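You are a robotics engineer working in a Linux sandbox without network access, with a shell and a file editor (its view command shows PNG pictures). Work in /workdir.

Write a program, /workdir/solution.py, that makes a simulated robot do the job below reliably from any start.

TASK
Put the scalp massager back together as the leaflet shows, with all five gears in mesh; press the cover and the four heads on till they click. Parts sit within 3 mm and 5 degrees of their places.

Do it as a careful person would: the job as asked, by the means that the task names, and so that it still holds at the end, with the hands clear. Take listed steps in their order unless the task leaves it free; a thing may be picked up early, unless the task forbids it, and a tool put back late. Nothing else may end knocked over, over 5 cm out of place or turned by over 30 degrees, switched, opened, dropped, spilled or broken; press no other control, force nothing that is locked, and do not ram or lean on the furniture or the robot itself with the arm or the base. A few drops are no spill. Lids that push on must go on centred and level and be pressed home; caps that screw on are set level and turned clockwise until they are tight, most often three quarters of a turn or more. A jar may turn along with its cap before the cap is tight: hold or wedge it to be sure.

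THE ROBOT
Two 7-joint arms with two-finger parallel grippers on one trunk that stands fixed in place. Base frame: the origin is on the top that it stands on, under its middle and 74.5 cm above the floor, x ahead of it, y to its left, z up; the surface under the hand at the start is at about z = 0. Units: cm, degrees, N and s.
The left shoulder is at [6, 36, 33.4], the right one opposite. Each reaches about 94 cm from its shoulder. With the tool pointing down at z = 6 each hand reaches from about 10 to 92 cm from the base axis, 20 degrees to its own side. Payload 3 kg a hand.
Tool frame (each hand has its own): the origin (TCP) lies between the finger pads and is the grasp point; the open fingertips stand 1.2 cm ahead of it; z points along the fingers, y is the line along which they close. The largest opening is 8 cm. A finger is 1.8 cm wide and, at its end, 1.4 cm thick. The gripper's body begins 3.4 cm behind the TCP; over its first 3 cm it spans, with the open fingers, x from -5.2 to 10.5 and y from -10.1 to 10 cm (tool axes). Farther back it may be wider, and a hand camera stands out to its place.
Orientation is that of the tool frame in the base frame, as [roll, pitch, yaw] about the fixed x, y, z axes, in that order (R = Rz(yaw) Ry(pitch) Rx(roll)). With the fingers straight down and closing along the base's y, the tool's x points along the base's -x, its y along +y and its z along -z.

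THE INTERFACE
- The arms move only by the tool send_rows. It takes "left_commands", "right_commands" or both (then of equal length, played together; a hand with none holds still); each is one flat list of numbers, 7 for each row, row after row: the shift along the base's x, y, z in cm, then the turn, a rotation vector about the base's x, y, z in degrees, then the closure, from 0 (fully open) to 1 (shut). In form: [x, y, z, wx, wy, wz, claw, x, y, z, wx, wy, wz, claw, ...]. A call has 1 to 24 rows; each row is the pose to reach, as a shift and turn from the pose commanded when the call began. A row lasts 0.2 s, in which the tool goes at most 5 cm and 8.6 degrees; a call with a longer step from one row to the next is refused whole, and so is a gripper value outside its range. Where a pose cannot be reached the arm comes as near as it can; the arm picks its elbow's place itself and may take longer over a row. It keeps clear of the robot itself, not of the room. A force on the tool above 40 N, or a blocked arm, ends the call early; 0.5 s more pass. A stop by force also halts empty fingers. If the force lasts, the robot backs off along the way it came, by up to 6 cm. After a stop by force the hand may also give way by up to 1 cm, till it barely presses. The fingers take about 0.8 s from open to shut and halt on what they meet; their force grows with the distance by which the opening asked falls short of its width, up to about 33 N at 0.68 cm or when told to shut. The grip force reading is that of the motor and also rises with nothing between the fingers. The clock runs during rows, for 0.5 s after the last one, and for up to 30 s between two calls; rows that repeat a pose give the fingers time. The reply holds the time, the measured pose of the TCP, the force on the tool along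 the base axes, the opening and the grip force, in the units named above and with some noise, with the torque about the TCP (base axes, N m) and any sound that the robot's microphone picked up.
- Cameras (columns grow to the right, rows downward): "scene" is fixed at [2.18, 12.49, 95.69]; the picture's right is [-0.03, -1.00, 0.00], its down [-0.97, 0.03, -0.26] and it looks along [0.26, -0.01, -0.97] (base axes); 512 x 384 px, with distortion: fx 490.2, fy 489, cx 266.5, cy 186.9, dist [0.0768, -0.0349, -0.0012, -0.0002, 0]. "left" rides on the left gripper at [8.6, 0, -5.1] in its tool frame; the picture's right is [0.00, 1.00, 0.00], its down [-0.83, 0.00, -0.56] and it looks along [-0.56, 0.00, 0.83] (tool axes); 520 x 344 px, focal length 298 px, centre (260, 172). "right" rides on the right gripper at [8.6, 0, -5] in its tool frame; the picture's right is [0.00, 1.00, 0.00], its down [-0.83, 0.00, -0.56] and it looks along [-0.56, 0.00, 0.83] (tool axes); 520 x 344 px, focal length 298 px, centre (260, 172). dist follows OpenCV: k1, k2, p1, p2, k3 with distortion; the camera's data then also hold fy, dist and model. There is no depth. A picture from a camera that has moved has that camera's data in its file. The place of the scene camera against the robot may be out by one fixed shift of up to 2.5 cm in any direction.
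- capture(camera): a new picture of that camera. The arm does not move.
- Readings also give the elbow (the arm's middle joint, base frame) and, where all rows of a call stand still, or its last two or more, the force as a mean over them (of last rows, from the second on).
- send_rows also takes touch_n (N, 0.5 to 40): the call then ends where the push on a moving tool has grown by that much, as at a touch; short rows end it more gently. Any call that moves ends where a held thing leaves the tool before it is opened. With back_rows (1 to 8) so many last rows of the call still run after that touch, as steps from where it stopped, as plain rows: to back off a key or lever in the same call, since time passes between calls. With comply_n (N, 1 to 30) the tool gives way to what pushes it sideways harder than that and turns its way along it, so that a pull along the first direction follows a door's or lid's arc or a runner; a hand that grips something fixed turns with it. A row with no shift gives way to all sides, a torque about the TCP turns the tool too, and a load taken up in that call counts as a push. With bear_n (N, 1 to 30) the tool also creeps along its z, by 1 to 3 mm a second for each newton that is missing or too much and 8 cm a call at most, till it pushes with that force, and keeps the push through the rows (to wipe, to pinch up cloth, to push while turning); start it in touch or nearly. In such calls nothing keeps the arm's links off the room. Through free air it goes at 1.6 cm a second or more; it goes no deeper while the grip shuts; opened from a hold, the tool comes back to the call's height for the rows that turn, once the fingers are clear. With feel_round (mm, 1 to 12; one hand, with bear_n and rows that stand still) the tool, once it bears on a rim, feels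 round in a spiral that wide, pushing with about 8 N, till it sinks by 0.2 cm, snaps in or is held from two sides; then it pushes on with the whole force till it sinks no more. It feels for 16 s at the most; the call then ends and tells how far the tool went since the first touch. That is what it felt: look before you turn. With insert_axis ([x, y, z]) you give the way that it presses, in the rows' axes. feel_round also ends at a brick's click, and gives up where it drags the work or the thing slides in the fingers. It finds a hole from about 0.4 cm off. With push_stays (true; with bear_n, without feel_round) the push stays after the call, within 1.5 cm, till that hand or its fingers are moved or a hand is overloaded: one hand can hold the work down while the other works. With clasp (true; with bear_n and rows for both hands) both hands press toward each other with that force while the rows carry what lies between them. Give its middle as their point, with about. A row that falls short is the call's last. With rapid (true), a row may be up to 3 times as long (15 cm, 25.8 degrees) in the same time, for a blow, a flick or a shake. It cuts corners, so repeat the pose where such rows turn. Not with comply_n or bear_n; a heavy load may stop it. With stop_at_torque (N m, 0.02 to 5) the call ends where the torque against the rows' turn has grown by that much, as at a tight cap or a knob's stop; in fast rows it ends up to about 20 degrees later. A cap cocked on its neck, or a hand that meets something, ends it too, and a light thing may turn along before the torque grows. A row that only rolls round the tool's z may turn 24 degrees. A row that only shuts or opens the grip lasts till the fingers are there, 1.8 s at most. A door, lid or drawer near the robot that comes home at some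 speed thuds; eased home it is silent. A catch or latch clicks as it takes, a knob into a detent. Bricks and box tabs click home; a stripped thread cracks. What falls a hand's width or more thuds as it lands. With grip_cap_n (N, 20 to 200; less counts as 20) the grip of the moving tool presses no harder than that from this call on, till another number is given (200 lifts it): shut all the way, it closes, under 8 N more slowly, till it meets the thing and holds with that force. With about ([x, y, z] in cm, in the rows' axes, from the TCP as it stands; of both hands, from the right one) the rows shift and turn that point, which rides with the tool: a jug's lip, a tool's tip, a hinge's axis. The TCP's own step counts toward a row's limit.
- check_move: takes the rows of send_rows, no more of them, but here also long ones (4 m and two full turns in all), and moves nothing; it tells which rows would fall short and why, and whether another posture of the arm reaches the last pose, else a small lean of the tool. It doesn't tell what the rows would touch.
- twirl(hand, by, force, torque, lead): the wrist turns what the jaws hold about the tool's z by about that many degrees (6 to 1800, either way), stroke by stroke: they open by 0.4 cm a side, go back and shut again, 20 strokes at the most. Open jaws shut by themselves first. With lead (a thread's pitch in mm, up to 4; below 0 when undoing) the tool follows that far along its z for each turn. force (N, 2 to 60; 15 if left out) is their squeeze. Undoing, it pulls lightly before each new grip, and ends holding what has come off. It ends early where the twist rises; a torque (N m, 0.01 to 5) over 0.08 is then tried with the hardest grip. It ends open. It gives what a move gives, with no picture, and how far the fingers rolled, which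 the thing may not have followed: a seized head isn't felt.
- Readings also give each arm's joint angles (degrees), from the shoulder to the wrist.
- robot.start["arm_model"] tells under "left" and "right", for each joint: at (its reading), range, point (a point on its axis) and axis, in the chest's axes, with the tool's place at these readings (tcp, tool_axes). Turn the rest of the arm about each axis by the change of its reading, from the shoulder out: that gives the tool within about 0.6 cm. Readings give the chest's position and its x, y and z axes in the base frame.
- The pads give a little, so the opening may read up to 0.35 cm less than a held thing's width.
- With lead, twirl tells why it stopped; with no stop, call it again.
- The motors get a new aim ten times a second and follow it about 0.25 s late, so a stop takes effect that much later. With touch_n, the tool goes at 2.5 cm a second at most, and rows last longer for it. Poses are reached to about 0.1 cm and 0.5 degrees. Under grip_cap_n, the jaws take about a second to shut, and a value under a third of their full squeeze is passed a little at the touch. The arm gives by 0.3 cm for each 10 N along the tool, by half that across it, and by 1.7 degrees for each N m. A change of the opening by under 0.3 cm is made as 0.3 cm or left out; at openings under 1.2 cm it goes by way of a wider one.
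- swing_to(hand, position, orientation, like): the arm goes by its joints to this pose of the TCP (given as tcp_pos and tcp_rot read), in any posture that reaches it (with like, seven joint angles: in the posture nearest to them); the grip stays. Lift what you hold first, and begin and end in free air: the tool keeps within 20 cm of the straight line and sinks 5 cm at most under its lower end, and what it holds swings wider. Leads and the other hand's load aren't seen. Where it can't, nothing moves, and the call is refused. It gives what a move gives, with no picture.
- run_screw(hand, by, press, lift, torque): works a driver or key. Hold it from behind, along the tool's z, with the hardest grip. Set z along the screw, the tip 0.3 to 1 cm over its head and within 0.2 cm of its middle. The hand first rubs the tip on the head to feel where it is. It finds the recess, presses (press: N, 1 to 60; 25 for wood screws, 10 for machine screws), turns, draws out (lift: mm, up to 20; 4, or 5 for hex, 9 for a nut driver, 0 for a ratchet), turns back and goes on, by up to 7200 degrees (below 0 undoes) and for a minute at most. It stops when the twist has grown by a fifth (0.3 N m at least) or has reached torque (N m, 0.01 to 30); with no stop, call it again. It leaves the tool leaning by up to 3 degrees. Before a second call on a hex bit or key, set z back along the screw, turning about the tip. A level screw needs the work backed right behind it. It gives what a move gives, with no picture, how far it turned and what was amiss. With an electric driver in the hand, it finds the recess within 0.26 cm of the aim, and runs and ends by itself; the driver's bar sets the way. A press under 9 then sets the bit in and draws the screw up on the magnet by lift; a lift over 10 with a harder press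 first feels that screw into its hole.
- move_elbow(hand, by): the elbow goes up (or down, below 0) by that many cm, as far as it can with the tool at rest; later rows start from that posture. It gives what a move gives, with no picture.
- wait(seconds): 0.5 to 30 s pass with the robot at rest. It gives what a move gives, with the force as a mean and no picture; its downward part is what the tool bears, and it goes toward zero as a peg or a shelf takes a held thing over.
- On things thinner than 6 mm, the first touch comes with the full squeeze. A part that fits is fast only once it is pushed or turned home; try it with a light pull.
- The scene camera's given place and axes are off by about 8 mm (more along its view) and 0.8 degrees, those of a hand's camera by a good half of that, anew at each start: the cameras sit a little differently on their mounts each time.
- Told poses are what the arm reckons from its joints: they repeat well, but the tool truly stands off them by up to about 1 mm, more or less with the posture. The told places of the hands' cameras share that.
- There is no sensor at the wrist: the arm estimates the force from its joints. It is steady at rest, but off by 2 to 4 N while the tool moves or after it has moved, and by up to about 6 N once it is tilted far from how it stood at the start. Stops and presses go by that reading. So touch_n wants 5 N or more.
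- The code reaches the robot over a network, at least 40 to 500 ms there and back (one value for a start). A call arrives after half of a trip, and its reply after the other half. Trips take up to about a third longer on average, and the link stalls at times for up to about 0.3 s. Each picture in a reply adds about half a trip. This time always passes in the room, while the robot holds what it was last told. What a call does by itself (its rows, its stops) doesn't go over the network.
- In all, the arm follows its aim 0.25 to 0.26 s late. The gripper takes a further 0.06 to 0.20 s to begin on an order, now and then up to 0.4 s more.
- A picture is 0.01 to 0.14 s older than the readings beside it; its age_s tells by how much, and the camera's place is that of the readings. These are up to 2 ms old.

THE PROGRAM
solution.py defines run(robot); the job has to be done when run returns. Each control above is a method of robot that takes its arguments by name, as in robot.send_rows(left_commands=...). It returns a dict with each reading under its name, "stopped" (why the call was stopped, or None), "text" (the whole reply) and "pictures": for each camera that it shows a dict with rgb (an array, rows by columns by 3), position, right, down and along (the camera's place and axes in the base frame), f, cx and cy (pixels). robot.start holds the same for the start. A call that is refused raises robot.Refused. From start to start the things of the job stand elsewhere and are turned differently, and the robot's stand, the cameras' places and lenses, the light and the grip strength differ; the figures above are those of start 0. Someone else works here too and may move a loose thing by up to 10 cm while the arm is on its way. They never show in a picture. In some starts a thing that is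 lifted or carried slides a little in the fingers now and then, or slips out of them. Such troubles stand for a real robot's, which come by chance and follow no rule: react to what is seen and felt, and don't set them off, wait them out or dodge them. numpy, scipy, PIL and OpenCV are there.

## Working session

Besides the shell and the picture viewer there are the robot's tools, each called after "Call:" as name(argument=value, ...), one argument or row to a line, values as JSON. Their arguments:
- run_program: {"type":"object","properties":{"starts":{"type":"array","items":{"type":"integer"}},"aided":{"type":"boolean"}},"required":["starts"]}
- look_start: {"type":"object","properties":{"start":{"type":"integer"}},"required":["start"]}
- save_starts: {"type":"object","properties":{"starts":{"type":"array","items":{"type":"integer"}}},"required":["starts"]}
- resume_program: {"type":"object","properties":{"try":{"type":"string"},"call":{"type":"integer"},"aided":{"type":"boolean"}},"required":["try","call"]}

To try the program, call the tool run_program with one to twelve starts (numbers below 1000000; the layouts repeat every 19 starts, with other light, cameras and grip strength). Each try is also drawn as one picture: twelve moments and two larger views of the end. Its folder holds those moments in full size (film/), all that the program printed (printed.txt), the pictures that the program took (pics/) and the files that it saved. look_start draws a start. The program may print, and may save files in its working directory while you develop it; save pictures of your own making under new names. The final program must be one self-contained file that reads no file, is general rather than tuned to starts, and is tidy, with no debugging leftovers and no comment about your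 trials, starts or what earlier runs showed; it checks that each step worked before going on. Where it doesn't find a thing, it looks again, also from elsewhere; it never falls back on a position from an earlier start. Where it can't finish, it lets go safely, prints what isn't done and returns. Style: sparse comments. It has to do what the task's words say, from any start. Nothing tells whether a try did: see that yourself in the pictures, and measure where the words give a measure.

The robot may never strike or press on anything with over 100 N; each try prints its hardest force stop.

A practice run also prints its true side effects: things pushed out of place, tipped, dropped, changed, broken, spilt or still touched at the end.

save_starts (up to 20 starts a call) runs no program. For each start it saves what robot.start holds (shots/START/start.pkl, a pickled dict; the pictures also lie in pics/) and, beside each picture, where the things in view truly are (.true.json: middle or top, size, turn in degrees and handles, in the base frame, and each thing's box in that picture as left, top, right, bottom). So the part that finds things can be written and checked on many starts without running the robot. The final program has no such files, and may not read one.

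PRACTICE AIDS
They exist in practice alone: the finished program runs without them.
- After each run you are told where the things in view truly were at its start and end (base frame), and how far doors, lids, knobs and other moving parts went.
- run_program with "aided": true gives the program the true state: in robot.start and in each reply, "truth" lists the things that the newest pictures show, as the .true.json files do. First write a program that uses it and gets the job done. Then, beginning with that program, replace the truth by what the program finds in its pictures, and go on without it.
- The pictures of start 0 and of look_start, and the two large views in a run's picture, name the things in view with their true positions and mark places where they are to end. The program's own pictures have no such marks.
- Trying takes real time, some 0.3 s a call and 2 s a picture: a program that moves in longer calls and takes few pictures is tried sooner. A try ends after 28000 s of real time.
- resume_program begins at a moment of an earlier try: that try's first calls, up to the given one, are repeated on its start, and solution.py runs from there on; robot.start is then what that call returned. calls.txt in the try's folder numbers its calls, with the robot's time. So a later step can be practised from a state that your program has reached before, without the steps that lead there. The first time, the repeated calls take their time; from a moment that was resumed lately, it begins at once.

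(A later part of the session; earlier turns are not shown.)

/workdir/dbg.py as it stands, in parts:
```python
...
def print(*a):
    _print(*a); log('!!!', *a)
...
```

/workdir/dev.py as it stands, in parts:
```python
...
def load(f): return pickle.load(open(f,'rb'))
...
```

View /workdir/runs/045_start205/film.png

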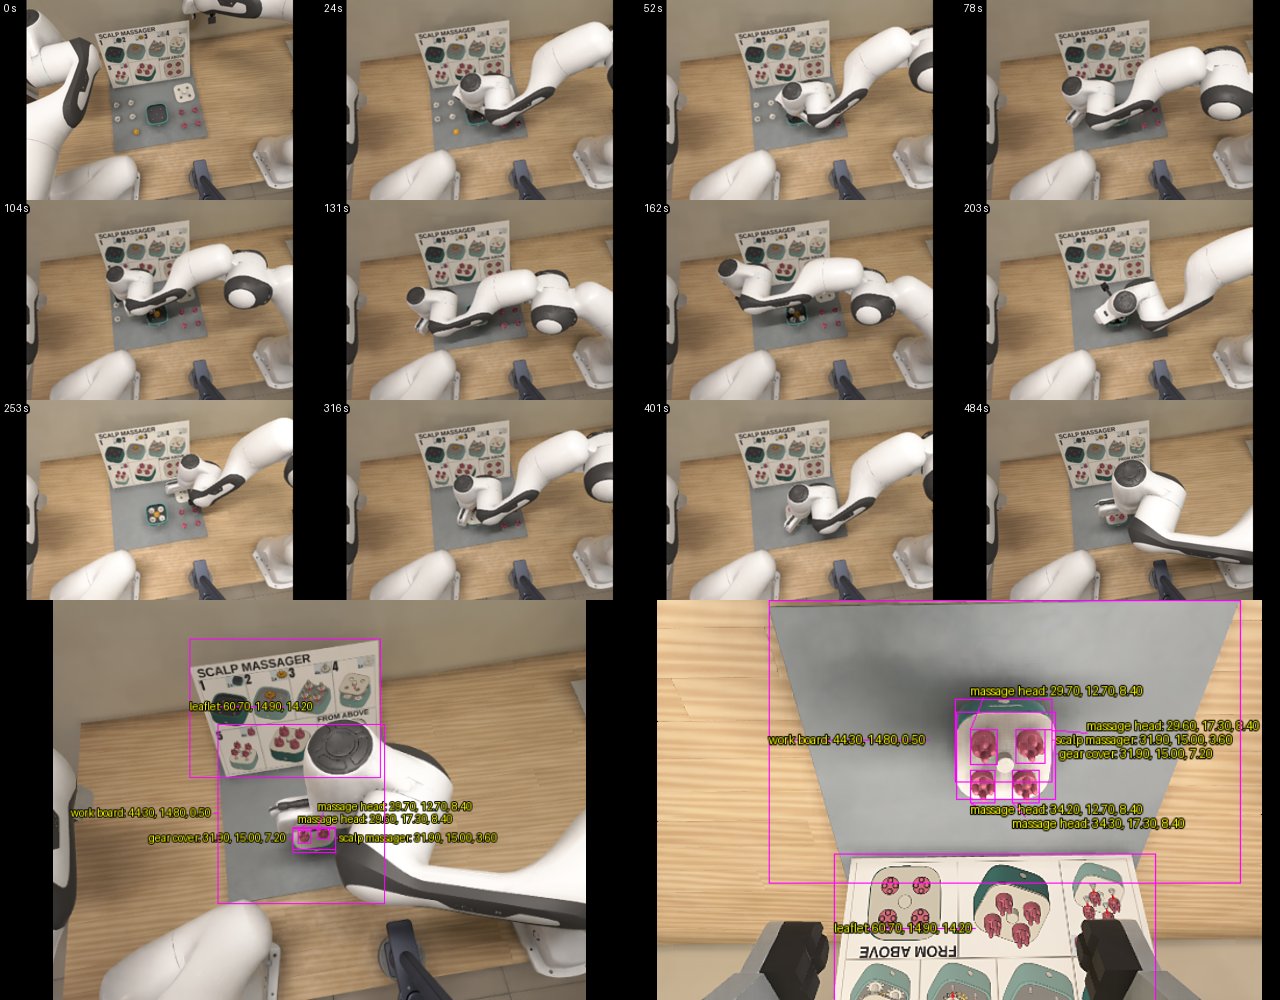

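```bash
cd /workdir && cat > gears.py <<'EOF'
import glob,json,sys,numpy as np,cv2
ims=[]
for d in sorted(glob.glob(f'runs/{sys.argv[1]}_start*')):
    best=None
    for f in sorted(glob.glob(d+'/pics/*.json')):
        j=json.load(open(f))
        if 'along' in j and j['along'][2]<-0.95 and 'scene' not in f and abs(j['along'][0])<0.1:
            im=cv2.imread(f[:-5]+'.png'); c=im[100:290,160:360].astype(int)
            yellow=((np.minimum(c[...,2],c[...,1])-c[...,0])>50).mean()
            if 0.01<yellow<0.2: best=im,f
    if best is None: print('none',d); continue
    im=cv2.resize(best[0][70:310,140:380],None,fx=1.3,fy=1.3,interpolation=cv2.INTER_CUBIC)
    cv2.putText(im,d[-3:]+' '+best[1].split('/')[-1][:3],(3,16),0,.6,(0,255,255),2); ims.append(im)
while len(ims)%5: ims.append(ims[0]*0)
cv2.imwrite('pics/gears.png',np.vstack([np.hstack(ims[i:i+5]) for i in range(0,len(ims),5)]))
EOF
python3 gears.py 045
```

```text
none runs/045_start208
```

View /workdir/pics/gears.png

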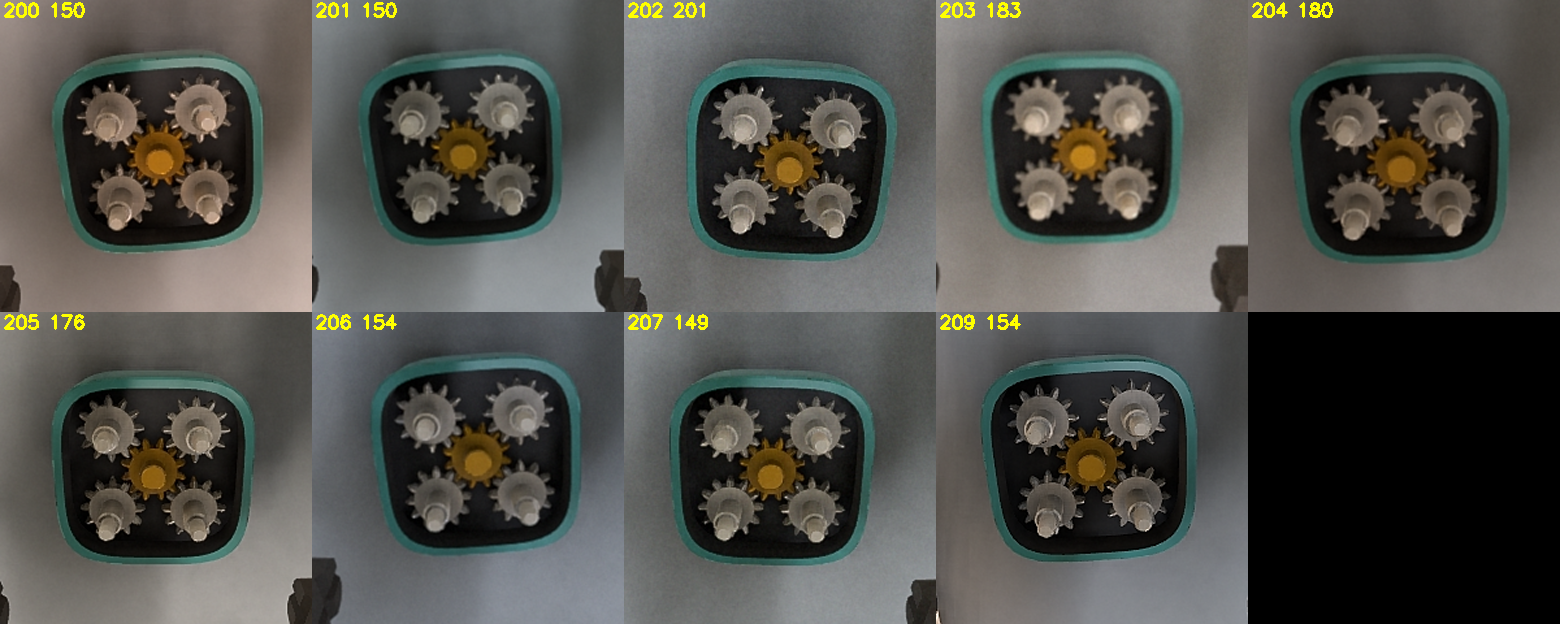

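```bash
cd /workdir && cat > gears.py <<'EOF'
import glob,json,sys,numpy as np,cv2
ims=[]
for d in sorted(glob.glob(f'runs/{sys.argv[1]}*')):
    best=None
    for f in sorted(glob.glob(d+'/pics/*.json')):
        j=json.load(open(f))
        if 'along' in j and j['along'][2]<-0.95 and 'scene' not in f and abs(j['along'][0])<0.1:
            im=cv2.imread(f[:-5]+'.png'); c=im[100:290,160:360].astype(float); c/=np.median(im,axis=(0,1))
            yellow=((np.minimum(c[...,2],c[...,1])-c[...,0])>0.25*c[...,1]+0.08).mean()
            if 0.01<yellow<0.2: best=im,f
    if best is None: print('none',d); continue
    im=cv2.resize(best[0][70:310,140:380],None,fx=1.3,fy=1.3,interpolation=cv2.INTER_CUBIC)
    cv2.putText(im,d[-3:]+' '+best[1].split('/')[-1][:3],(3,16),0,.6,(0,255,255),2); ims.append(im)
n=min(5,len(ims))
while len(ims)%n: ims.append(ims[0]*0)
cv2.imwrite('pics/gears.png',np.vstack([np.hstack(ims[i:i+n]) for i in range(0,len(ims),n)]))
EOF
python3 gears.py 045_start208
```

```text
(no output)
```

View /workdir/pics/gears.png

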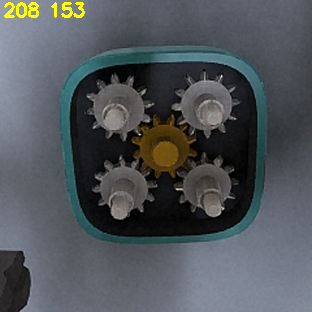

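Call:
run_program(
  starts=[210,211,212,213,214,215,216,217,218,219,220,221],
)

```text
start 210: the program ran to its end; ended at 539 s after 309 calls; force stops 0; side effects: none; picture: runs/046_start210/film.png
truly, at the start (base frame, cm): scalp massager middle [35.2, 14.4, 3.6], turned -91.0 degrees; motor gear middle [29.4, 26.0, 1.7], turned -84.0 degrees; shaft gear middle [37.4, 26.9, 2.7], turned -91.0 degrees; shaft gear middle [37.5, 34.4, 2.7], turned -80.0 degrees; shaft gear middle [44.9, 26.8, 2.7], turned -69.0 degrees; shaft gear middle [45.0, 34.3, 2.7], turned -58.0 degrees; gear cover middle [45.5, -1.8, 1.8], turned -87.0 degrees; massage head middle [28.0, 2.0, 2.3], turned -91.0 degrees; massage head middle [27.9, -5.0, 2.3], turned -71.0 degrees; massage head middle [35.0, 1.9, 2.3], turned -51.0 degrees; massage head middle [34.9, -5.1, 2.3], turned -31.0 degrees; leaflet middle [64.1, 13.9, 14.2], turned -91.0 degrees; work board middle [47.7, 14.2, 0.5], turned -91.0 degrees
truly, at the end (base frame, cm): scalp massager middle [35.3, 14.7, 3.6], turned -92.0 degrees; motor gear middle [35.4, 14.7, 5.3], turned 74.0 degrees; shaft gear middle [37.7, 16.9, 6.3], turned -95.0 degrees; shaft gear middle [33.0, 12.5, 6.3], turned -93.0 degrees; shaft gear middle [33.2, 17.1, 6.3], turned -34.0 degrees; shaft gear middle [37.5, 12.3, 6.3], turned -64.0 degrees; gear cover middle [35.3, 14.7, 7.2], turned -93.0 degrees; massage head middle [33.2, 17.2, 8.4], turned -93.0 degrees; massage head middle [37.5, 12.3, 8.4], turned -93.0 degrees; massage head middle [37.8, 16.9, 8.4], turned -94.0 degrees; massage head middle [33.0, 12.5, 8.4], turned -2.0 degrees; work board middle [47.7, 14.2, 0.5], turned -91.0 degrees
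The massager is assembled.

start 211: the program ran to its end; ended at 443 s after 303 calls; force stops 0; side effects: none; picture: runs/046_start211/film.png
truly, at the start (base frame, cm): scalp massager middle [34.6, 14.9, 3.6], turned -90.0 degrees; motor gear middle [28.6, 26.4, 1.7], turned -83.0 degrees; shaft gear middle [36.6, 27.4, 2.7], turned -90.0 degrees; shaft gear middle [36.5, 34.9, 2.7], turned -79.0 degrees; shaft gear middle [44.1, 27.5, 2.7], turned -68.0 degrees; shaft gear middle [44.0, 35.0, 2.7], turned -57.0 degrees; gear cover middle [45.2, -1.0, 1.8], turned -86.0 degrees; massage head middle [27.7, 2.4, 2.3], turned -90.0 degrees; massage head middle [27.7, -4.6, 2.3], turned -70.0 degrees; massage head middle [34.7, 2.4, 2.3], turned -50.0 degrees; massage head middle [34.7, -4.6, 2.3], turned -30.0 degrees; leaflet middle [63.5, 15.1, 14.2], turned -90.0 degrees; work board middle [47.1, 15.0, 0.5], turned -90.0 degrees
truly, at the end (base frame, cm): scalp massager middle [34.7, 15.0, 3.6], turned -88.0 degrees; motor gear middle [34.8, 15.0, 5.3], turned 77.0 degrees; shaft gear middle [37.0, 17.4, 6.3], turned -87.0 degrees; shaft gear middle [32.5, 12.6, 6.3], turned -90.0 degrees; shaft gear middle [32.4, 17.2, 6.3], turned -27.0 degrees; shaft gear middle [37.1, 12.7, 6.3], turned -60.0 degrees; gear cover middle [34.7, 15.0, 7.2], turned -88.0 degrees; massage head middle [32.4, 17.2, 8.4], turned 1.0 degrees; massage head middle [37.1, 12.7, 8.4], turned -89.0 degrees; massage head middle [37.0, 17.4, 8.4], turned -88.0 degrees; massage head middle [32.5, 12.6, 8.4], turned 4.0 degrees; work board middle [47.1, 15.0, 0.5], turned -90.0 degrees
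The massager is assembled.

start 212: the program ran to its end; ended at 888 s after 497 calls; force stops 0; side effects: none; picture: runs/046_start212/film.png
truly, at the start (base frame, cm): scalp massager middle [34.6, 14.4, 3.6], turned -92.0 degrees; motor gear middle [29.0, 26.1, 1.7], turned -85.0 degrees; shaft gear middle [37.0, 26.9, 2.7], turned -92.0 degrees; shaft gear middle [37.3, 34.4, 2.7], turned -81.0 degrees; shaft gear middle [44.5, 26.6, 2.7], turned -70.0 degrees; shaft gear middle [44.8, 34.1, 2.7], turned -59.0 degrees; gear cover middle [44.6, -1.9, 1.8], turned -88.0 degrees; massage head middle [27.2, 2.2, 2.3], turned -92.0 degrees; massage head middle [27.0, -4.8, 2.3], turned -72.0 degrees; massage head middle [34.2, 1.9, 2.3], turned -52.0 degrees; massage head middle [34.0, -5.1, 2.3], turned -32.0 degrees; leaflet middle [63.5, 13.5, 14.2], turned -92.0 degrees; work board middle [47.1, 14.0, 0.5], turned -92.0 degrees
truly, at the end (base frame, cm): scalp massager middle [34.8, 14.8, 3.6], turned -90.0 degrees; motor gear middle [34.9, 14.9, 5.3], turned 74.0 degrees; shaft gear middle [37.1, 17.2, 6.3], turned -92.0 degrees; shaft gear middle [32.5, 12.6, 6.3], turned 148.0 degrees; shaft gear middle [32.5, 17.2, 6.3], turned -31.0 degrees; shaft gear middle [37.1, 12.5, 6.3], turned -60.0 degrees; gear cover middle [34.8, 14.8, 7.2], turned -90.0 degrees; massage head middle [32.5, 17.2, 8.4], turned 0.0 degrees; massage head middle [37.1, 12.6, 8.4], turned -92.0 degrees; massage head middle [37.2, 17.2, 8.4], turned -90.0 degrees; massage head middle [32.6, 12.6, 8.4], turned -89.0 degrees; work board middle [47.2, 14.1, 0.5], turned -92.0 degrees
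Trying again: the shaft gear does not go down.
Trying again: the head slipped out of the fingers.
The massager is assembled.

start 213: the program ran to its end; ended at 468 s after 278 calls; force stops 0; side effects: none; picture: runs/046_start213/film.png
truly, at the start (base frame, cm): scalp massager middle [30.6, 15.0, 3.6], turned -83.0 degrees; motor gear middle [23.2, 25.6, 1.7], turned -76.0 degrees; shaft gear middle [31.0, 27.6, 2.7], turned -83.0 degrees; shaft gear middle [30.1, 35.1, 2.7], turned -72.0 degrees; shaft gear middle [38.5, 28.6, 2.7], turned -61.0 degrees; shaft gear middle [37.5, 36.0, 2.7], turned -50.0 degrees; gear cover middle [43.1, 0.4, 1.8], turned -79.0 degrees; massage head middle [25.3, 1.7, 2.3], turned -83.0 degrees; massage head middle [26.2, -5.3, 2.3], turned -63.0 degrees; massage head middle [32.2, 2.6, 2.3], turned -43.0 degrees; massage head middle [33.1, -4.4, 2.3], turned -23.0 degrees; leaflet middle [59.3, 18.6, 14.2], turned -83.0 degrees; work board middle [43.0, 16.6, 0.5], turned -83.0 degrees
truly, at the end (base frame, cm): scalp massager middle [30.8, 15.1, 3.6], turned -82.0 degrees; shaft gear middle [28.2, 17.1, 6.3], turned -23.0 degrees; shaft gear middle [33.4, 13.2, 6.3], turned -56.0 degrees; gear cover middle [30.8, 15.1, 7.2], turned -82.0 degrees; massage head middle [28.2, 17.1, 8.4], turned 8.0 degrees; massage head middle [33.4, 13.2, 8.4], turned -82.0 degrees; massage head middle [32.8, 17.7, 8.4], turned -82.0 degrees; massage head middle [28.9, 12.5, 8.4], turned 8.0 degrees; work board middle [43.1, 16.6, 0.5], turned -83.0 degrees; leaflet middle [59.3, 18.6, 14.2], turned -83.0 degrees
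The massager is assembled.

start 214: the program ran to its end; ended at 551 s after 302 calls; force stops 0; side effects: none; picture: runs/046_start214/film.png
truly, at the start (base frame, cm): scalp massager middle [34.7, 14.4, 3.6], turned -91.0 degrees; motor gear middle [28.8, 26.0, 1.7], turned -84.0 degrees; shaft gear middle [36.8, 26.9, 2.7], turned -91.0 degrees; shaft gear middle [37.0, 34.4, 2.7], turned -80.0 degrees; shaft gear middle [44.3, 26.8, 2.7], turned -69.0 degrees; shaft gear middle [44.5, 34.3, 2.7], turned -58.0 degrees; gear cover middle [44.9, -1.7, 1.8], turned -87.0 degrees; massage head middle [27.5, 2.0, 2.3], turned -91.0 degrees; massage head middle [27.4, -5.0, 2.3], turned -71.0 degrees; massage head middle [34.5, 1.9, 2.3], turned -51.0 degrees; massage head middle [34.4, -5.1, 2.3], turned -31.0 degrees; leaflet middle [63.5, 14.0, 14.2], turned -91.0 degrees; work board middle [47.2, 14.2, 0.5], turned -91.0 degrees
truly, at the end (base frame, cm): scalp massager middle [34.8, 14.6, 3.6], turned -91.0 degrees; motor gear middle [34.8, 14.6, 5.3], turned 76.0 degrees; shaft gear middle [37.1, 16.9, 6.3], turned -93.0 degrees; shaft gear middle [32.5, 12.3, 6.3], turned -66.0 degrees; shaft gear middle [32.5, 17.0, 6.3], turned -35.0 degrees; shaft gear middle [37.0, 12.3, 6.3], turned -64.0 degrees; gear cover middle [34.8, 14.6, 7.2], turned -91.0 degrees; massage head middle [32.5, 17.0, 8.4], turned -2.0 degrees; massage head middle [37.0, 12.3, 8.4], turned -91.0 degrees; massage head middle [37.1, 16.9, 8.4], turned -91.0 degrees; massage head middle [32.5, 12.3, 8.4], turned -1.0 degrees; work board middle [47.2, 14.2, 0.5], turned -91.0 degrees
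The massager is assembled.

start 215: the program ran to its end; ended at 453 s after 281 calls; force stops 0; side effects: none; picture: runs/046_start215/film.png
truly, at the start (base frame, cm): scalp massager middle [32.1, 15.2, 3.6], turned -84.0 degrees; motor gear middle [25.0, 26.0, 1.7], turned -77.0 degrees; shaft gear middle [32.9, 27.8, 2.7], turned -84.0 degrees; shaft gear middle [32.1, 35.3, 2.7], turned -73.0 degrees; shaft gear middle [40.3, 28.6, 2.7], turned -62.0 degrees; shaft gear middle [39.6, 36.0, 2.7], turned -51.0 degrees; gear cover middle [44.2, 0.3, 1.8], turned -80.0 degrees; massage head middle [26.5, 2.0, 2.3], turned -84.0 degrees; massage head middle [27.2, -4.9, 2.3], turned -64.0 degrees; massage head middle [33.4, 2.7, 2.3], turned -44.0 degrees; massage head middle [34.1, -4.2, 2.3], turned -24.0 degrees; leaflet middle [60.9, 18.1, 14.2], turned -84.0 degrees; work board middle [44.6, 16.4, 0.5], turned -84.0 degrees
truly, at the end (base frame, cm): scalp massager middle [32.3, 15.5, 3.6], turned -85.0 degrees; shaft gear middle [29.8, 17.6, 6.3], turned -24.0 degrees; shaft gear middle [34.8, 13.4, 6.3], turned -57.0 degrees; gear cover middle [32.3, 15.5, 7.2], turned -85.0 degrees; massage head middle [29.8, 17.6, 8.4], turned 5.0 degrees; massage head middle [34.8, 13.4, 8.4], turned -86.0 degrees; massage head middle [34.4, 18.0, 8.4], turned -85.0 degrees; massage head middle [30.2, 13.0, 8.4], turned 5.0 degrees; work board middle [44.6, 16.5, 0.5], turned -84.0 degrees; leaflet middle [60.9, 18.1, 14.2], turned -84.0 degrees
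The massager is assembled.

start 216: the program ran to its end; ended at 412 s after 273 calls; force stops 0; side effects: none; picture: runs/046_start216/film.png
truly, at the start (base frame, cm): scalp massager middle [32.6, 15.0, 3.6], turned -88.0 degrees; motor gear middle [26.1, 26.3, 1.7], turned -81.0 degrees; shaft gear middle [34.1, 27.6, 2.7], turned -88.0 degrees; shaft gear middle [33.8, 35.1, 2.7], turned -77.0 degrees; shaft gear middle [41.6, 27.9, 2.7], turned -66.0 degrees; shaft gear middle [41.3, 35.4, 2.7], turned -55.0 degrees; gear cover middle [43.8, -0.5, 1.8], turned -84.0 degrees; massage head middle [26.1, 2.2, 2.3], turned -88.0 degrees; massage head middle [26.4, -4.8, 2.3], turned -68.0 degrees; massage head middle [33.1, 2.5, 2.3], turned -48.0 degrees; massage head middle [33.4, -4.5, 2.3], turned -28.0 degrees; leaflet middle [61.5, 16.2, 14.2], turned -88.0 degrees; work board middle [45.1, 15.5, 0.5], turned -88.0 degrees
truly, at the end (base frame, cm): scalp massager middle [32.7, 15.3, 3.6], turned -88.0 degrees; shaft gear middle [30.3, 17.5, 6.3], turned -28.0 degrees; shaft gear middle [35.1, 13.1, 6.3], turned -57.0 degrees; gear cover middle [32.7, 15.3, 7.2], turned -88.0 degrees; massage head middle [30.3, 17.5, 8.4], turned 2.0 degrees; massage head middle [35.1, 13.1, 8.4], turned -88.0 degrees; massage head middle [34.9, 17.7, 8.4], turned -88.0 degrees; massage head middle [30.5, 13.0, 8.4], turned 2.0 degrees; work board middle [45.1, 15.5, 0.5], turned -88.0 degrees; leaflet middle [61.5, 16.2, 14.2], turned -88.0 degrees
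The massager is assembled.

start 217: the program ran to its end; ended at 533 s after 312 calls; force stops 0; side effects: none; picture: runs/046_start217/film.png
truly, at the start (base frame, cm): scalp massager middle [34.3, 14.3, 3.6], turned -91.0 degrees; motor gear middle [28.4, 25.9, 1.7], turned -84.0 degrees; shaft gear middle [36.4, 26.8, 2.7], turned -91.0 degrees; shaft gear middle [36.5, 34.3, 2.7], turned -80.0 degrees; shaft gear middle [43.9, 26.7, 2.7], turned -69.0 degrees; shaft gear middle [44.0, 34.2, 2.7], turned -58.0 degrees; gear cover middle [44.5, -1.8, 1.8], turned -87.0 degrees; massage head middle [27.1, 1.9, 2.3], turned -91.0 degrees; massage head middle [27.0, -5.1, 2.3], turned -71.0 degrees; massage head middle [34.1, 1.8, 2.3], turned -51.0 degrees; massage head middle [34.0, -5.2, 2.3], turned -31.0 degrees; leaflet middle [63.1, 13.9, 14.2], turned -91.0 degrees; work board middle [46.8, 14.1, 0.5], turned -91.0 degrees
truly, at the end (base frame, cm): scalp massager middle [34.4, 14.6, 3.6], turned -91.0 degrees; motor gear middle [34.4, 14.6, 5.3], turned 75.0 degrees; shaft gear middle [36.7, 16.9, 6.3], turned -93.0 degrees; shaft gear middle [32.1, 12.4, 6.3], turned -92.0 degrees; shaft gear middle [32.1, 17.0, 6.3], turned -32.0 degrees; shaft gear middle [36.6, 12.3, 6.3], turned -62.0 degrees; gear cover middle [34.4, 14.6, 7.2], turned -91.0 degrees; massage head middle [32.1, 17.0, 8.4], turned -1.0 degrees; massage head middle [36.6, 12.3, 8.4], turned -90.0 degrees; massage head middle [36.7, 16.9, 8.4], turned -92.0 degrees; massage head middle [32.1, 12.4, 8.4], turned -1.0 degrees; work board middle [46.8, 14.2, 0.5], turned -91.0 degrees
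The massager is assembled.

start 218: the program ran to its end; ended at 558 s after 304 calls; force stops 0; side effects: none; picture: runs/046_start218/film.png
truly, at the start (base frame, cm): scalp massager middle [31.4, 15.2, 3.6], turned -84.0 degrees; motor gear middle [24.3, 26.0, 1.7], turned -77.0 degrees; shaft gear middle [32.2, 27.8, 2.7], turned -84.0 degrees; shaft gear middle [31.4, 35.3, 2.7], turned -73.0 degrees; shaft gear middle [39.6, 28.6, 2.7], turned -62.0 degrees; shaft gear middle [38.9, 36.0, 2.7], turned -51.0 degrees; gear cover middle [43.4, 0.3, 1.8], turned -80.0 degrees; massage head middle [25.7, 2.1, 2.3], turned -84.0 degrees; massage head middle [26.4, -4.9, 2.3], turned -64.0 degrees; massage head middle [32.6, 2.7, 2.3], turned -44.0 degrees; massage head middle [33.3, -4.2, 2.3], turned -24.0 degrees; leaflet middle [60.1, 18.0, 14.2], turned -84.0 degrees; work board middle [43.8, 16.4, 0.5], turned -84.0 degrees
truly, at the end (base frame, cm): scalp massager middle [31.4, 15.6, 3.6], turned -85.0 degrees; shaft gear middle [28.9, 17.7, 6.3], turned -23.0 degrees; shaft gear middle [33.9, 13.5, 6.3], turned -55.0 degrees; gear cover middle [31.4, 15.6, 7.2], turned -85.0 degrees; massage head middle [28.9, 17.7, 8.4], turned 5.0 degrees; massage head middle [33.9, 13.5, 8.4], turned -86.0 degrees; massage head middle [33.5, 18.1, 8.4], turned -85.0 degrees; massage head middle [29.4, 13.1, 8.4], turned 5.0 degrees; work board middle [43.9, 16.4, 0.5], turned -84.0 degrees; leaflet middle [60.1, 18.0, 14.2], turned -84.0 degrees
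Trying again: the shaft gear slipped out of the fingers.
The massager is assembled.

start 219: the program ran to its end; ended at 567 s after 320 calls; force stops 0; side effects: none; picture: runs/046_start219/film.png
truly, at the start (base frame, cm): scalp massager middle [32.4, 14.5, 3.6], turned -87.0 degrees; motor gear middle [25.9, 25.7, 1.7], turned -80.0 degrees; shaft gear middle [33.8, 27.1, 2.7], turned -87.0 degrees; shaft gear middle [33.5, 34.6, 2.7], turned -76.0 degrees; shaft gear middle [41.3, 27.4, 2.7], turned -65.0 degrees; shaft gear middle [41.0, 34.9, 2.7], turned -54.0 degrees; gear cover middle [43.7, -1.0, 1.8], turned -83.0 degrees; massage head middle [26.1, 1.7, 2.3], turned -87.0 degrees; massage head middle [26.4, -5.3, 2.3], turned -67.0 degrees; massage head middle [33.1, 2.0, 2.3], turned -47.0 degrees; massage head middle [33.4, -5.0, 2.3], turned -27.0 degrees; leaflet middle [61.3, 15.9, 14.2], turned -87.0 degrees; work board middle [44.9, 15.1, 0.5], turned -87.0 degrees
truly, at the end (base frame, cm): scalp massager middle [32.7, 14.8, 3.6], turned -87.0 degrees; shaft gear middle [30.3, 17.0, 6.3], turned -24.0 degrees; shaft gear middle [35.1, 12.6, 6.3], turned -57.0 degrees; gear cover middle [32.7, 14.8, 7.2], turned -87.0 degrees; massage head middle [30.3, 17.0, 8.4], turned 3.0 degrees; massage head middle [35.1, 12.7, 8.4], turned -88.0 degrees; massage head middle [34.9, 17.2, 8.4], turned -87.0 degrees; massage head middle [30.6, 12.4, 8.4], turned 3.0 degrees; work board middle [44.9, 15.1, 0.5], turned -87.0 degrees; leaflet middle [61.3, 15.9, 14.2], turned -87.0 degrees
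Trying again: the shaft gear slipped out of the fingers.
Trying again: the head slipped out of the fingers.
The massager is assembled.

start 220: the program ran to its end; ended at 532 s after 301 calls; force stops 0; side effects: none; picture: runs/046_start220/film.png
truly, at the start (base frame, cm): scalp massager middle [32.3, 14.4, 3.6], turned -85.0 degrees; motor gear middle [25.4, 25.3, 1.7], turned -78.0 degrees; shaft gear middle [33.2, 27.0, 2.7], turned -85.0 degrees; shaft gear middle [32.6, 34.5, 2.7], turned -74.0 degrees; shaft gear middle [40.7, 27.7, 2.7], turned -63.0 degrees; shaft gear middle [40.1, 35.2, 2.7], turned -52.0 degrees; gear cover middle [44.2, -0.6, 1.8], turned -81.0 degrees; massage head middle [26.5, 1.3, 2.3], turned -85.0 degrees; massage head middle [27.1, -5.6, 2.3], turned -65.0 degrees; massage head middle [33.4, 2.0, 2.3], turned -45.0 degrees; massage head middle [34.1, -5.0, 2.3], turned -25.0 degrees; leaflet middle [61.1, 16.9, 14.2], turned -85.0 degrees; work board middle [44.8, 15.5, 0.5], turned -85.0 degrees
truly, at the end (base frame, cm): scalp massager middle [32.2, 14.6, 3.6], turned -87.0 degrees; gear cover middle [32.2, 14.6, 7.2], turned -87.0 degrees; massage head middle [29.8, 16.8, 8.4], turned 5.0 degrees; massage head middle [34.7, 12.5, 8.4], turned -87.0 degrees; massage head middle [34.4, 17.1, 8.4], turned -87.0 degrees; massage head middle [30.1, 12.2, 8.4], turned 3.0 degrees; work board middle [44.8, 15.5, 0.5], turned -85.0 degrees; leaflet middle [61.1, 16.9, 14.2], turned -85.0 degrees
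Trying again: the shaft gear is not where it was.
The massager is assembled.

start 221: the program ran to its end; ended at 576 s after 313 calls; force stops 0; side effects: none; picture: runs/046_start221/film.png
truly, at the start (base frame, cm): scalp massager middle [35.8, 14.3, 3.6], turned -90.0 degrees; motor gear middle [29.8, 25.8, 1.7], turned -83.0 degrees; shaft gear middle [37.7, 26.8, 2.7], turned -90.0 degrees; shaft gear middle [37.7, 34.3, 2.7], turned -79.0 degrees; shaft gear middle [45.2, 26.8, 2.7], turned -68.0 degrees; shaft gear middle [45.2, 34.3, 2.7], turned -57.0 degrees; gear cover middle [46.3, -1.7, 1.8], turned -86.0 degrees; massage head middle [28.8, 1.8, 2.3], turned -90.0 degrees; massage head middle [28.9, -5.2, 2.3], turned -70.0 degrees; massage head middle [35.8, 1.8, 2.3], turned -50.0 degrees; massage head middle [35.9, -5.2, 2.3], turned -30.0 degrees; leaflet middle [64.7, 14.4, 14.2], turned -90.0 degrees; work board middle [48.3, 14.4, 0.5], turned -90.0 degrees
truly, at the end (base frame, cm): scalp massager middle [35.9, 14.6, 3.6], turned -91.0 degrees; motor gear middle [35.9, 14.6, 5.3], turned 104.0 degrees; shaft gear middle [38.3, 16.9, 6.3], turned -89.0 degrees; shaft gear middle [33.6, 12.3, 6.3], turned -88.0 degrees; shaft gear middle [33.7, 16.9, 6.3], turned -27.0 degrees; shaft gear middle [38.2, 12.3, 6.3], turned -58.0 degrees; gear cover middle [35.9, 14.6, 7.2], turned -90.0 degrees; massage head middle [33.7, 16.9, 8.4], turned -1.0 degrees; massage head middle [38.2, 12.3, 8.4], turned -91.0 degrees; massage head middle [38.3, 16.9, 8.4], turned -91.0 degrees; massage head middle [33.6, 12.3, 8.4], turned -1.0 degrees; work board middle [48.3, 14.4, 0.5], turned -90.0 degrees
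The massager is assembled.
```

```bash
cd /workdir; python3 gears.py 046; cut -c1-110 runs/046_start212/calls.txt | awk '{printf "%s:%s:%s ", $1,$2,substr($4,1,4)} END{print ""}' | cut -c1-3800; ls runs/046_start212/pics/*.png | xargs -n1 basename | sed 's/.png//' | tr '\n' ' '
```

```text
1:1.3:send 2:4.5:send 3:6.8:send 4:11.1:send 5:11.4:chec 6:11.8:chec 7:14.1:send 8:14.5:capt 9:17.8:send 10:18.2:capt 11:20.3:send 12:20.7:capt 13:24.4:send 14:24.8:capt 15:28.6:send 16:29.0:capt 17:30.5:chec 18:36.2:send 19:36.5:capt 20:41.2:send 21:41.6:capt 22:44.4:send 23:46.3:send 24:46.7:capt 25:49.4:send 26:55.3:send 27:55.7:capt 28:57.7:send 29:58.1:capt 30:60.1:send 31:61.9:send 32:67.2:send 33:69.5:send 34:71.0:send 35:72.9:send 36:75.0:send 37:75.4:capt 38:76.1:chec 39:80.1:send 40:80.5:capt 41:84.9:send 42:85.3:capt 43:88.1:send 44:90.1:send 45:90.5:capt 46:93.3:send 47:95.6:send 48:96.0:capt 49:98.2:send 50:98.6:capt 51:100.6:send 52:103.7:send 53:105.2:send 54:106.9:send 55:108.8:send 56:109.2:capt 57:110.0:chec 58:112.9:send 59:113.3:capt 60:117.7:send 61:118.1:capt 62:120.9:send 63:122.8:send 64:123.2:capt 65:126.1:send 66:128.7:send 67:129.2:capt 68:131.5:send 69:131.8:capt 70:133.9:send 71:137.3:send 72:138.8:send 73:141.2:send 74:143.1:send 75:143.5:capt 76:144.2:chec 77:147.8:send 78:148.2:capt 79:152.6:send 80:153.1:capt 81:155.9:send 82:157.8:send 83:158.2:capt 84:161.0:send 85:164.4:send 86:164.8:capt 87:167.0:send 88:167.4:capt 89:169.5:send 90:171.4:send 91:176.7:send 92:178.6:send 93:183.9:send 94:185.5:send 95:190.8:send 96:192.5:send 97:194.4:send 98:194.7:chec 99:195.2:chec 100:196.7:send 101:199.2:send 102:199.6:capt 103:200.6:chec 104:203.7:send 105:205.2:send 106:209.7:send 107:211.9:send 108:213.6:send 109:216.7:send 110:217.2:chec 111:217.5:chec 112:220.7:send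 113:221.0:capt 114:222.9:chec 115:225.4:send 116:225.8:capt 117:226.4:chec 118:230.9:send 119:231.3:capt 120:231.9:chec 121:236.4:send 122:236.8:capt 123:238.4:chec 124:242.1:send 125:242.5:capt 126:247.0:send 127:247.4:capt 128:250.2:send 129:252.2:send 130:252.5:capt 131:255.4:send 132:258.9:send 133:259.4:capt 134:261.6:send 135:262.1:capt 136:264.1:send 137:267.6:send 138:269.1:send 139:270.8:send 140:272.7:send 141:273.1:capt 142:273.9:chec 143:274.3:chec 144:274.7:chec 145:275.1:chec 146:275.5:chec 147:275.9:chec 148:276.2:chec 149:276.6:chec 150:277.0:chec 151:277.4:chec 152:277.8:chec 153:278.2:chec 154:278.6:chec 155:279.0:chec 156:279.4:chec 157:279.8:chec 158:280.2:chec 159:280.6:chec 160:283.4:send 161:286.5:send 162:289.6:send 163:290.0:chec 164:293.1:send 165:293.4:capt 166:295.8:send 167:296.1:capt 168:300.0:send 169:300.4:capt 170:304.2:send 171:304.7:capt 172:309.2:send 173:309.6:capt 174:314.0:send 175:314.4:capt 176:317.2:send 177:319.1:send 178:319.5:capt 179:322.4:send 180:325.6:send 181:326.1:capt 182:328.3:send 183:328.7:capt 184:330.7:send 185:332.7:send 186:338.0:send 187:340.4:send 188:341.9:send 189:343.6:send 190:345.7:send 191:346.1:capt 192:349.8:send 193:352.7:send 194:353.1:chec 195:357.4:send 196:357.7:capt 197:358.4:chec 198:362.9:send 199:363.2:capt 200:363.8:chec 201:368.3:send 202:368.7:capt 203:371.2:chec 204:375.1:send 205:379.0:send 206:379.4:capt 207:384.4:send 208:384.8:capt 209:387.7:send 210:389.6:send 211:390.0:capt 212:393.1:send 213:396.0:send 214:396.4:capt 215:398.7:send 216:399.1:capt 217:402.1:send 218:405.8:send 219:407.3:send 220:408.8:send 221:410.3:send 222:411.9:send 223:413.3:send 224:414.9:send 225:416.4:send 226:417.9:send 227:419.4:send 228:421.1:send 229:423.0:send 230:423.4:capt 231:424.2:chec 232:427.9:send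 233:428.3:capt 234:433.2:send 235:433.6:capt 236:436.4:send 237:438.3:send 238:438.7:capt 239:441.9:send 240:444.6:send 241:445.1:capt 242:447.6:send 243:448.0:capt 244:450.2:send 245:452.2:send 246:457.6:send 247:459.6:send 248:460.0:capt 249:462.2:send 250:463.7:send 251:465.2:send 252:466.7:send 253:468.2:send 254:469.7:send 255:471.2:send 256:472.7:send 257:474.4:send 258:476.3:send 259:476.7:capt 260:477.6:chec 261:480.1:send 262:480.5:capt 263:485.4:send 264:485.8:capt 2
000_left 000_right 000_scene 010_right 013_right 015_right 018_right 020_right 025_right 028_right 032_right 036_right 038_right 049_right 053_right 055_right 059_right 064_right 066_right 073_right 077_right 080_right 083_right 087_right 089_right 097_right 100_right 103_right 106_right 110_right 112_right 129_right 142_right 145_right 149_right 152_right 155_right 158_right 161_right 164_right 167_right 173_right 199_left 201_left 203_left 205_left 208_left 210_left 213_left 217_left 219_left 228_left 233_right 237_right 240_right 244_right 247_right 250_right 253_right 255_right 270_right 274_right 276_right 279_right 282_right 284_right 290_right 302_right 305_right 307_right 310_right 313_right 315_right 318_right 321_right 332_right 336_right 338_right 341_right 347_right 351_right 355_right 359_right 363_right 366_right 369_right 374_right 377_right 380_right 386_right 388_right 455_right 459_right 462_right 466_right 470_right 473_right 476_right 480_right 482_right 485_right 488_right 490_right 495_right 506_right 509_right 511_right 514_right 517_right 519_right 521_right 527_right 538_right 541_right 544_right 547_right 
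```

View /workdir/pics/gears.png

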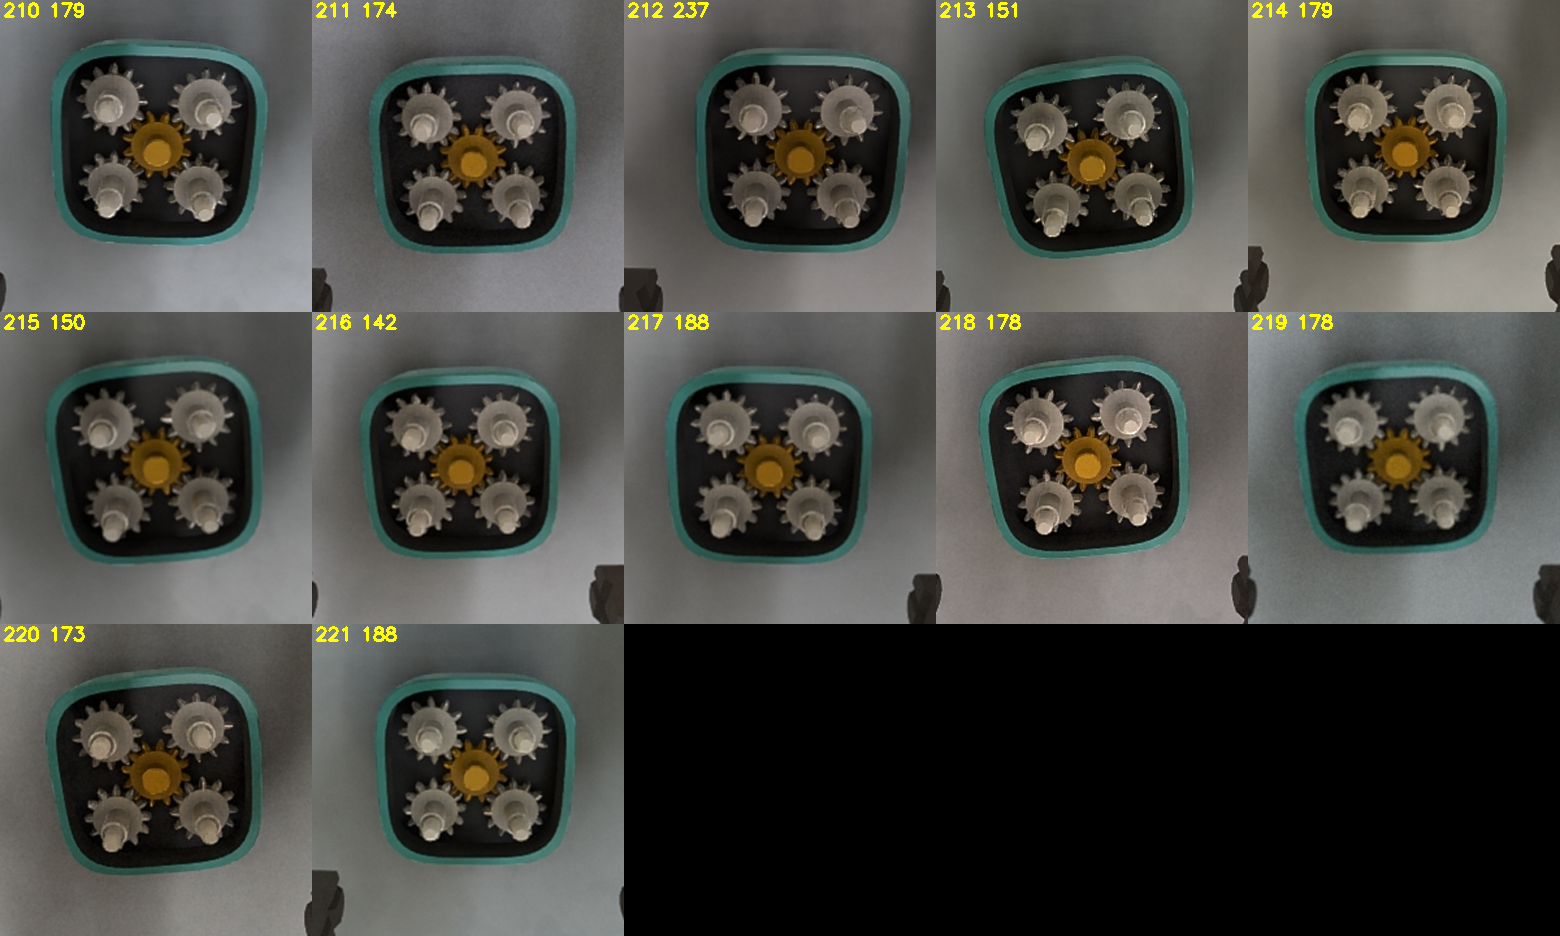

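```bash
cd /workdir && python3 - <<'EOF'
import cv2,numpy as np
ims=[]
for n in ['106','110','112','129','145','149','355','359','363','366','374','380']:
    im=np.ascontiguousarray(cv2.imread(f'runs/046_start212/pics/{n}_right.png')[::-1,::-1]); cv2.putText(im,n,(3,16),0,.6,(0,255,255),2); ims.append(im)
cv2.imwrite('pics/v1.png',np.vstack([np.hstack(ims[i:i+3]) for i in range(0,12,3)]))
EOF
```

```text
(no output)
```

View /workdir/pics/v1.png

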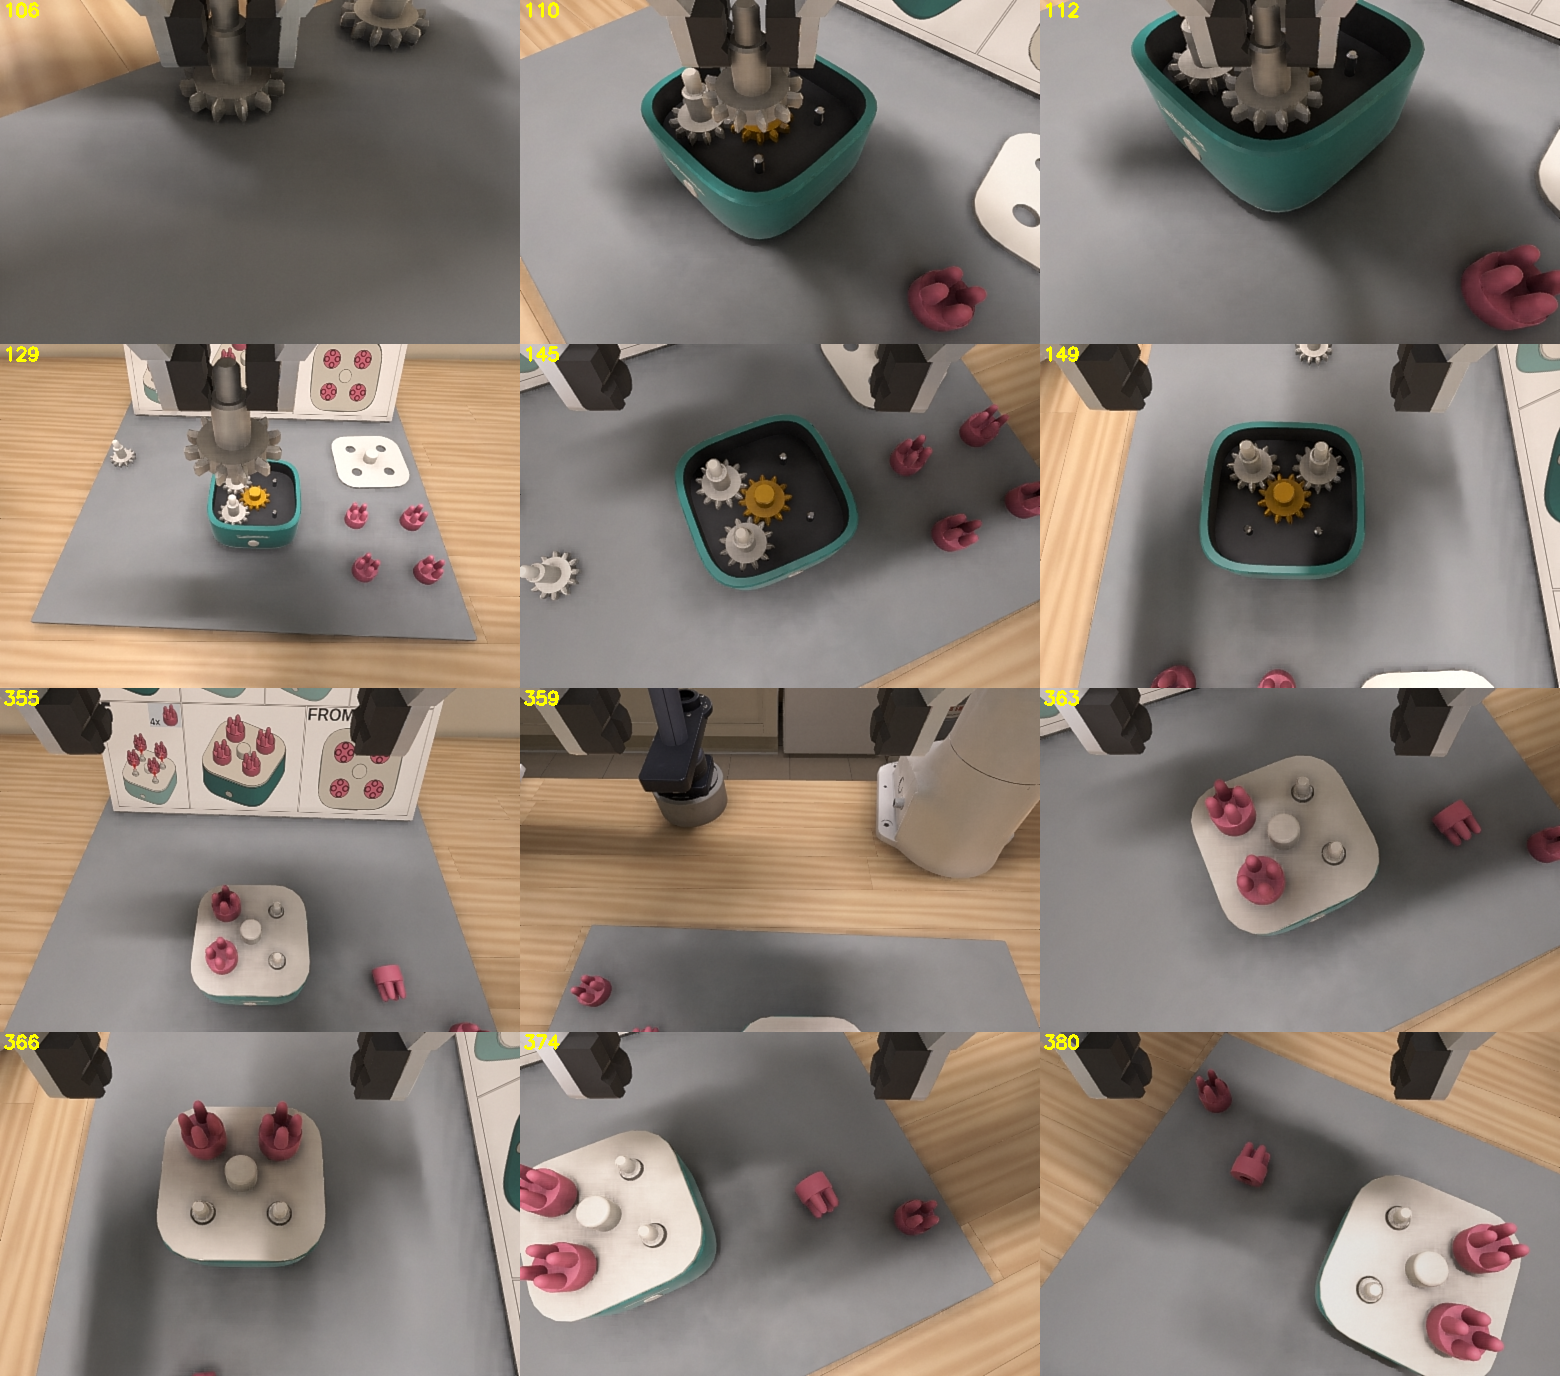

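```bash
cd /workdir && cmp solution.py runs/046_start221/solution.py && cmp solution.py runs/045_start200/solution.py && echo same; grep -n "^import\|^from\|print(" solution.py; cat runs/04[56]_start*/printed.txt | sort | uniq -c
```

```text
same
2:from dataclasses import dataclass
3:from functools import cached_property, lru_cache
4:from itertools import islice, product
6:import cv2
7:import numpy as np
8:from scipy import fft
9:from scipy.optimize import least_squares
10:from scipy.spatial import ConvexHull
11:from scipy.spatial.transform import Rotation
1387:                print(f"Trying again: {setback}.")
1405:                print(f"Trying again: {setback}.")
1425:            print(f"Stopped: {setback}.")
1435:    print("Not in place: " + ", ".join(kind.name for kind, _ in undone) if undone else "The massager is assembled.")
     22 The massager is assembled.
      1 Trying again: the cover slipped out of the fingers.
      2 Trying again: the head slipped out of the fingers.
      1 Trying again: the housing is not where it was.
      1 Trying again: the shaft gear does not go down.
      2 Trying again: the shaft gear is not where it was.
      2 Trying again: the shaft gear slipped out of the fingers.
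```

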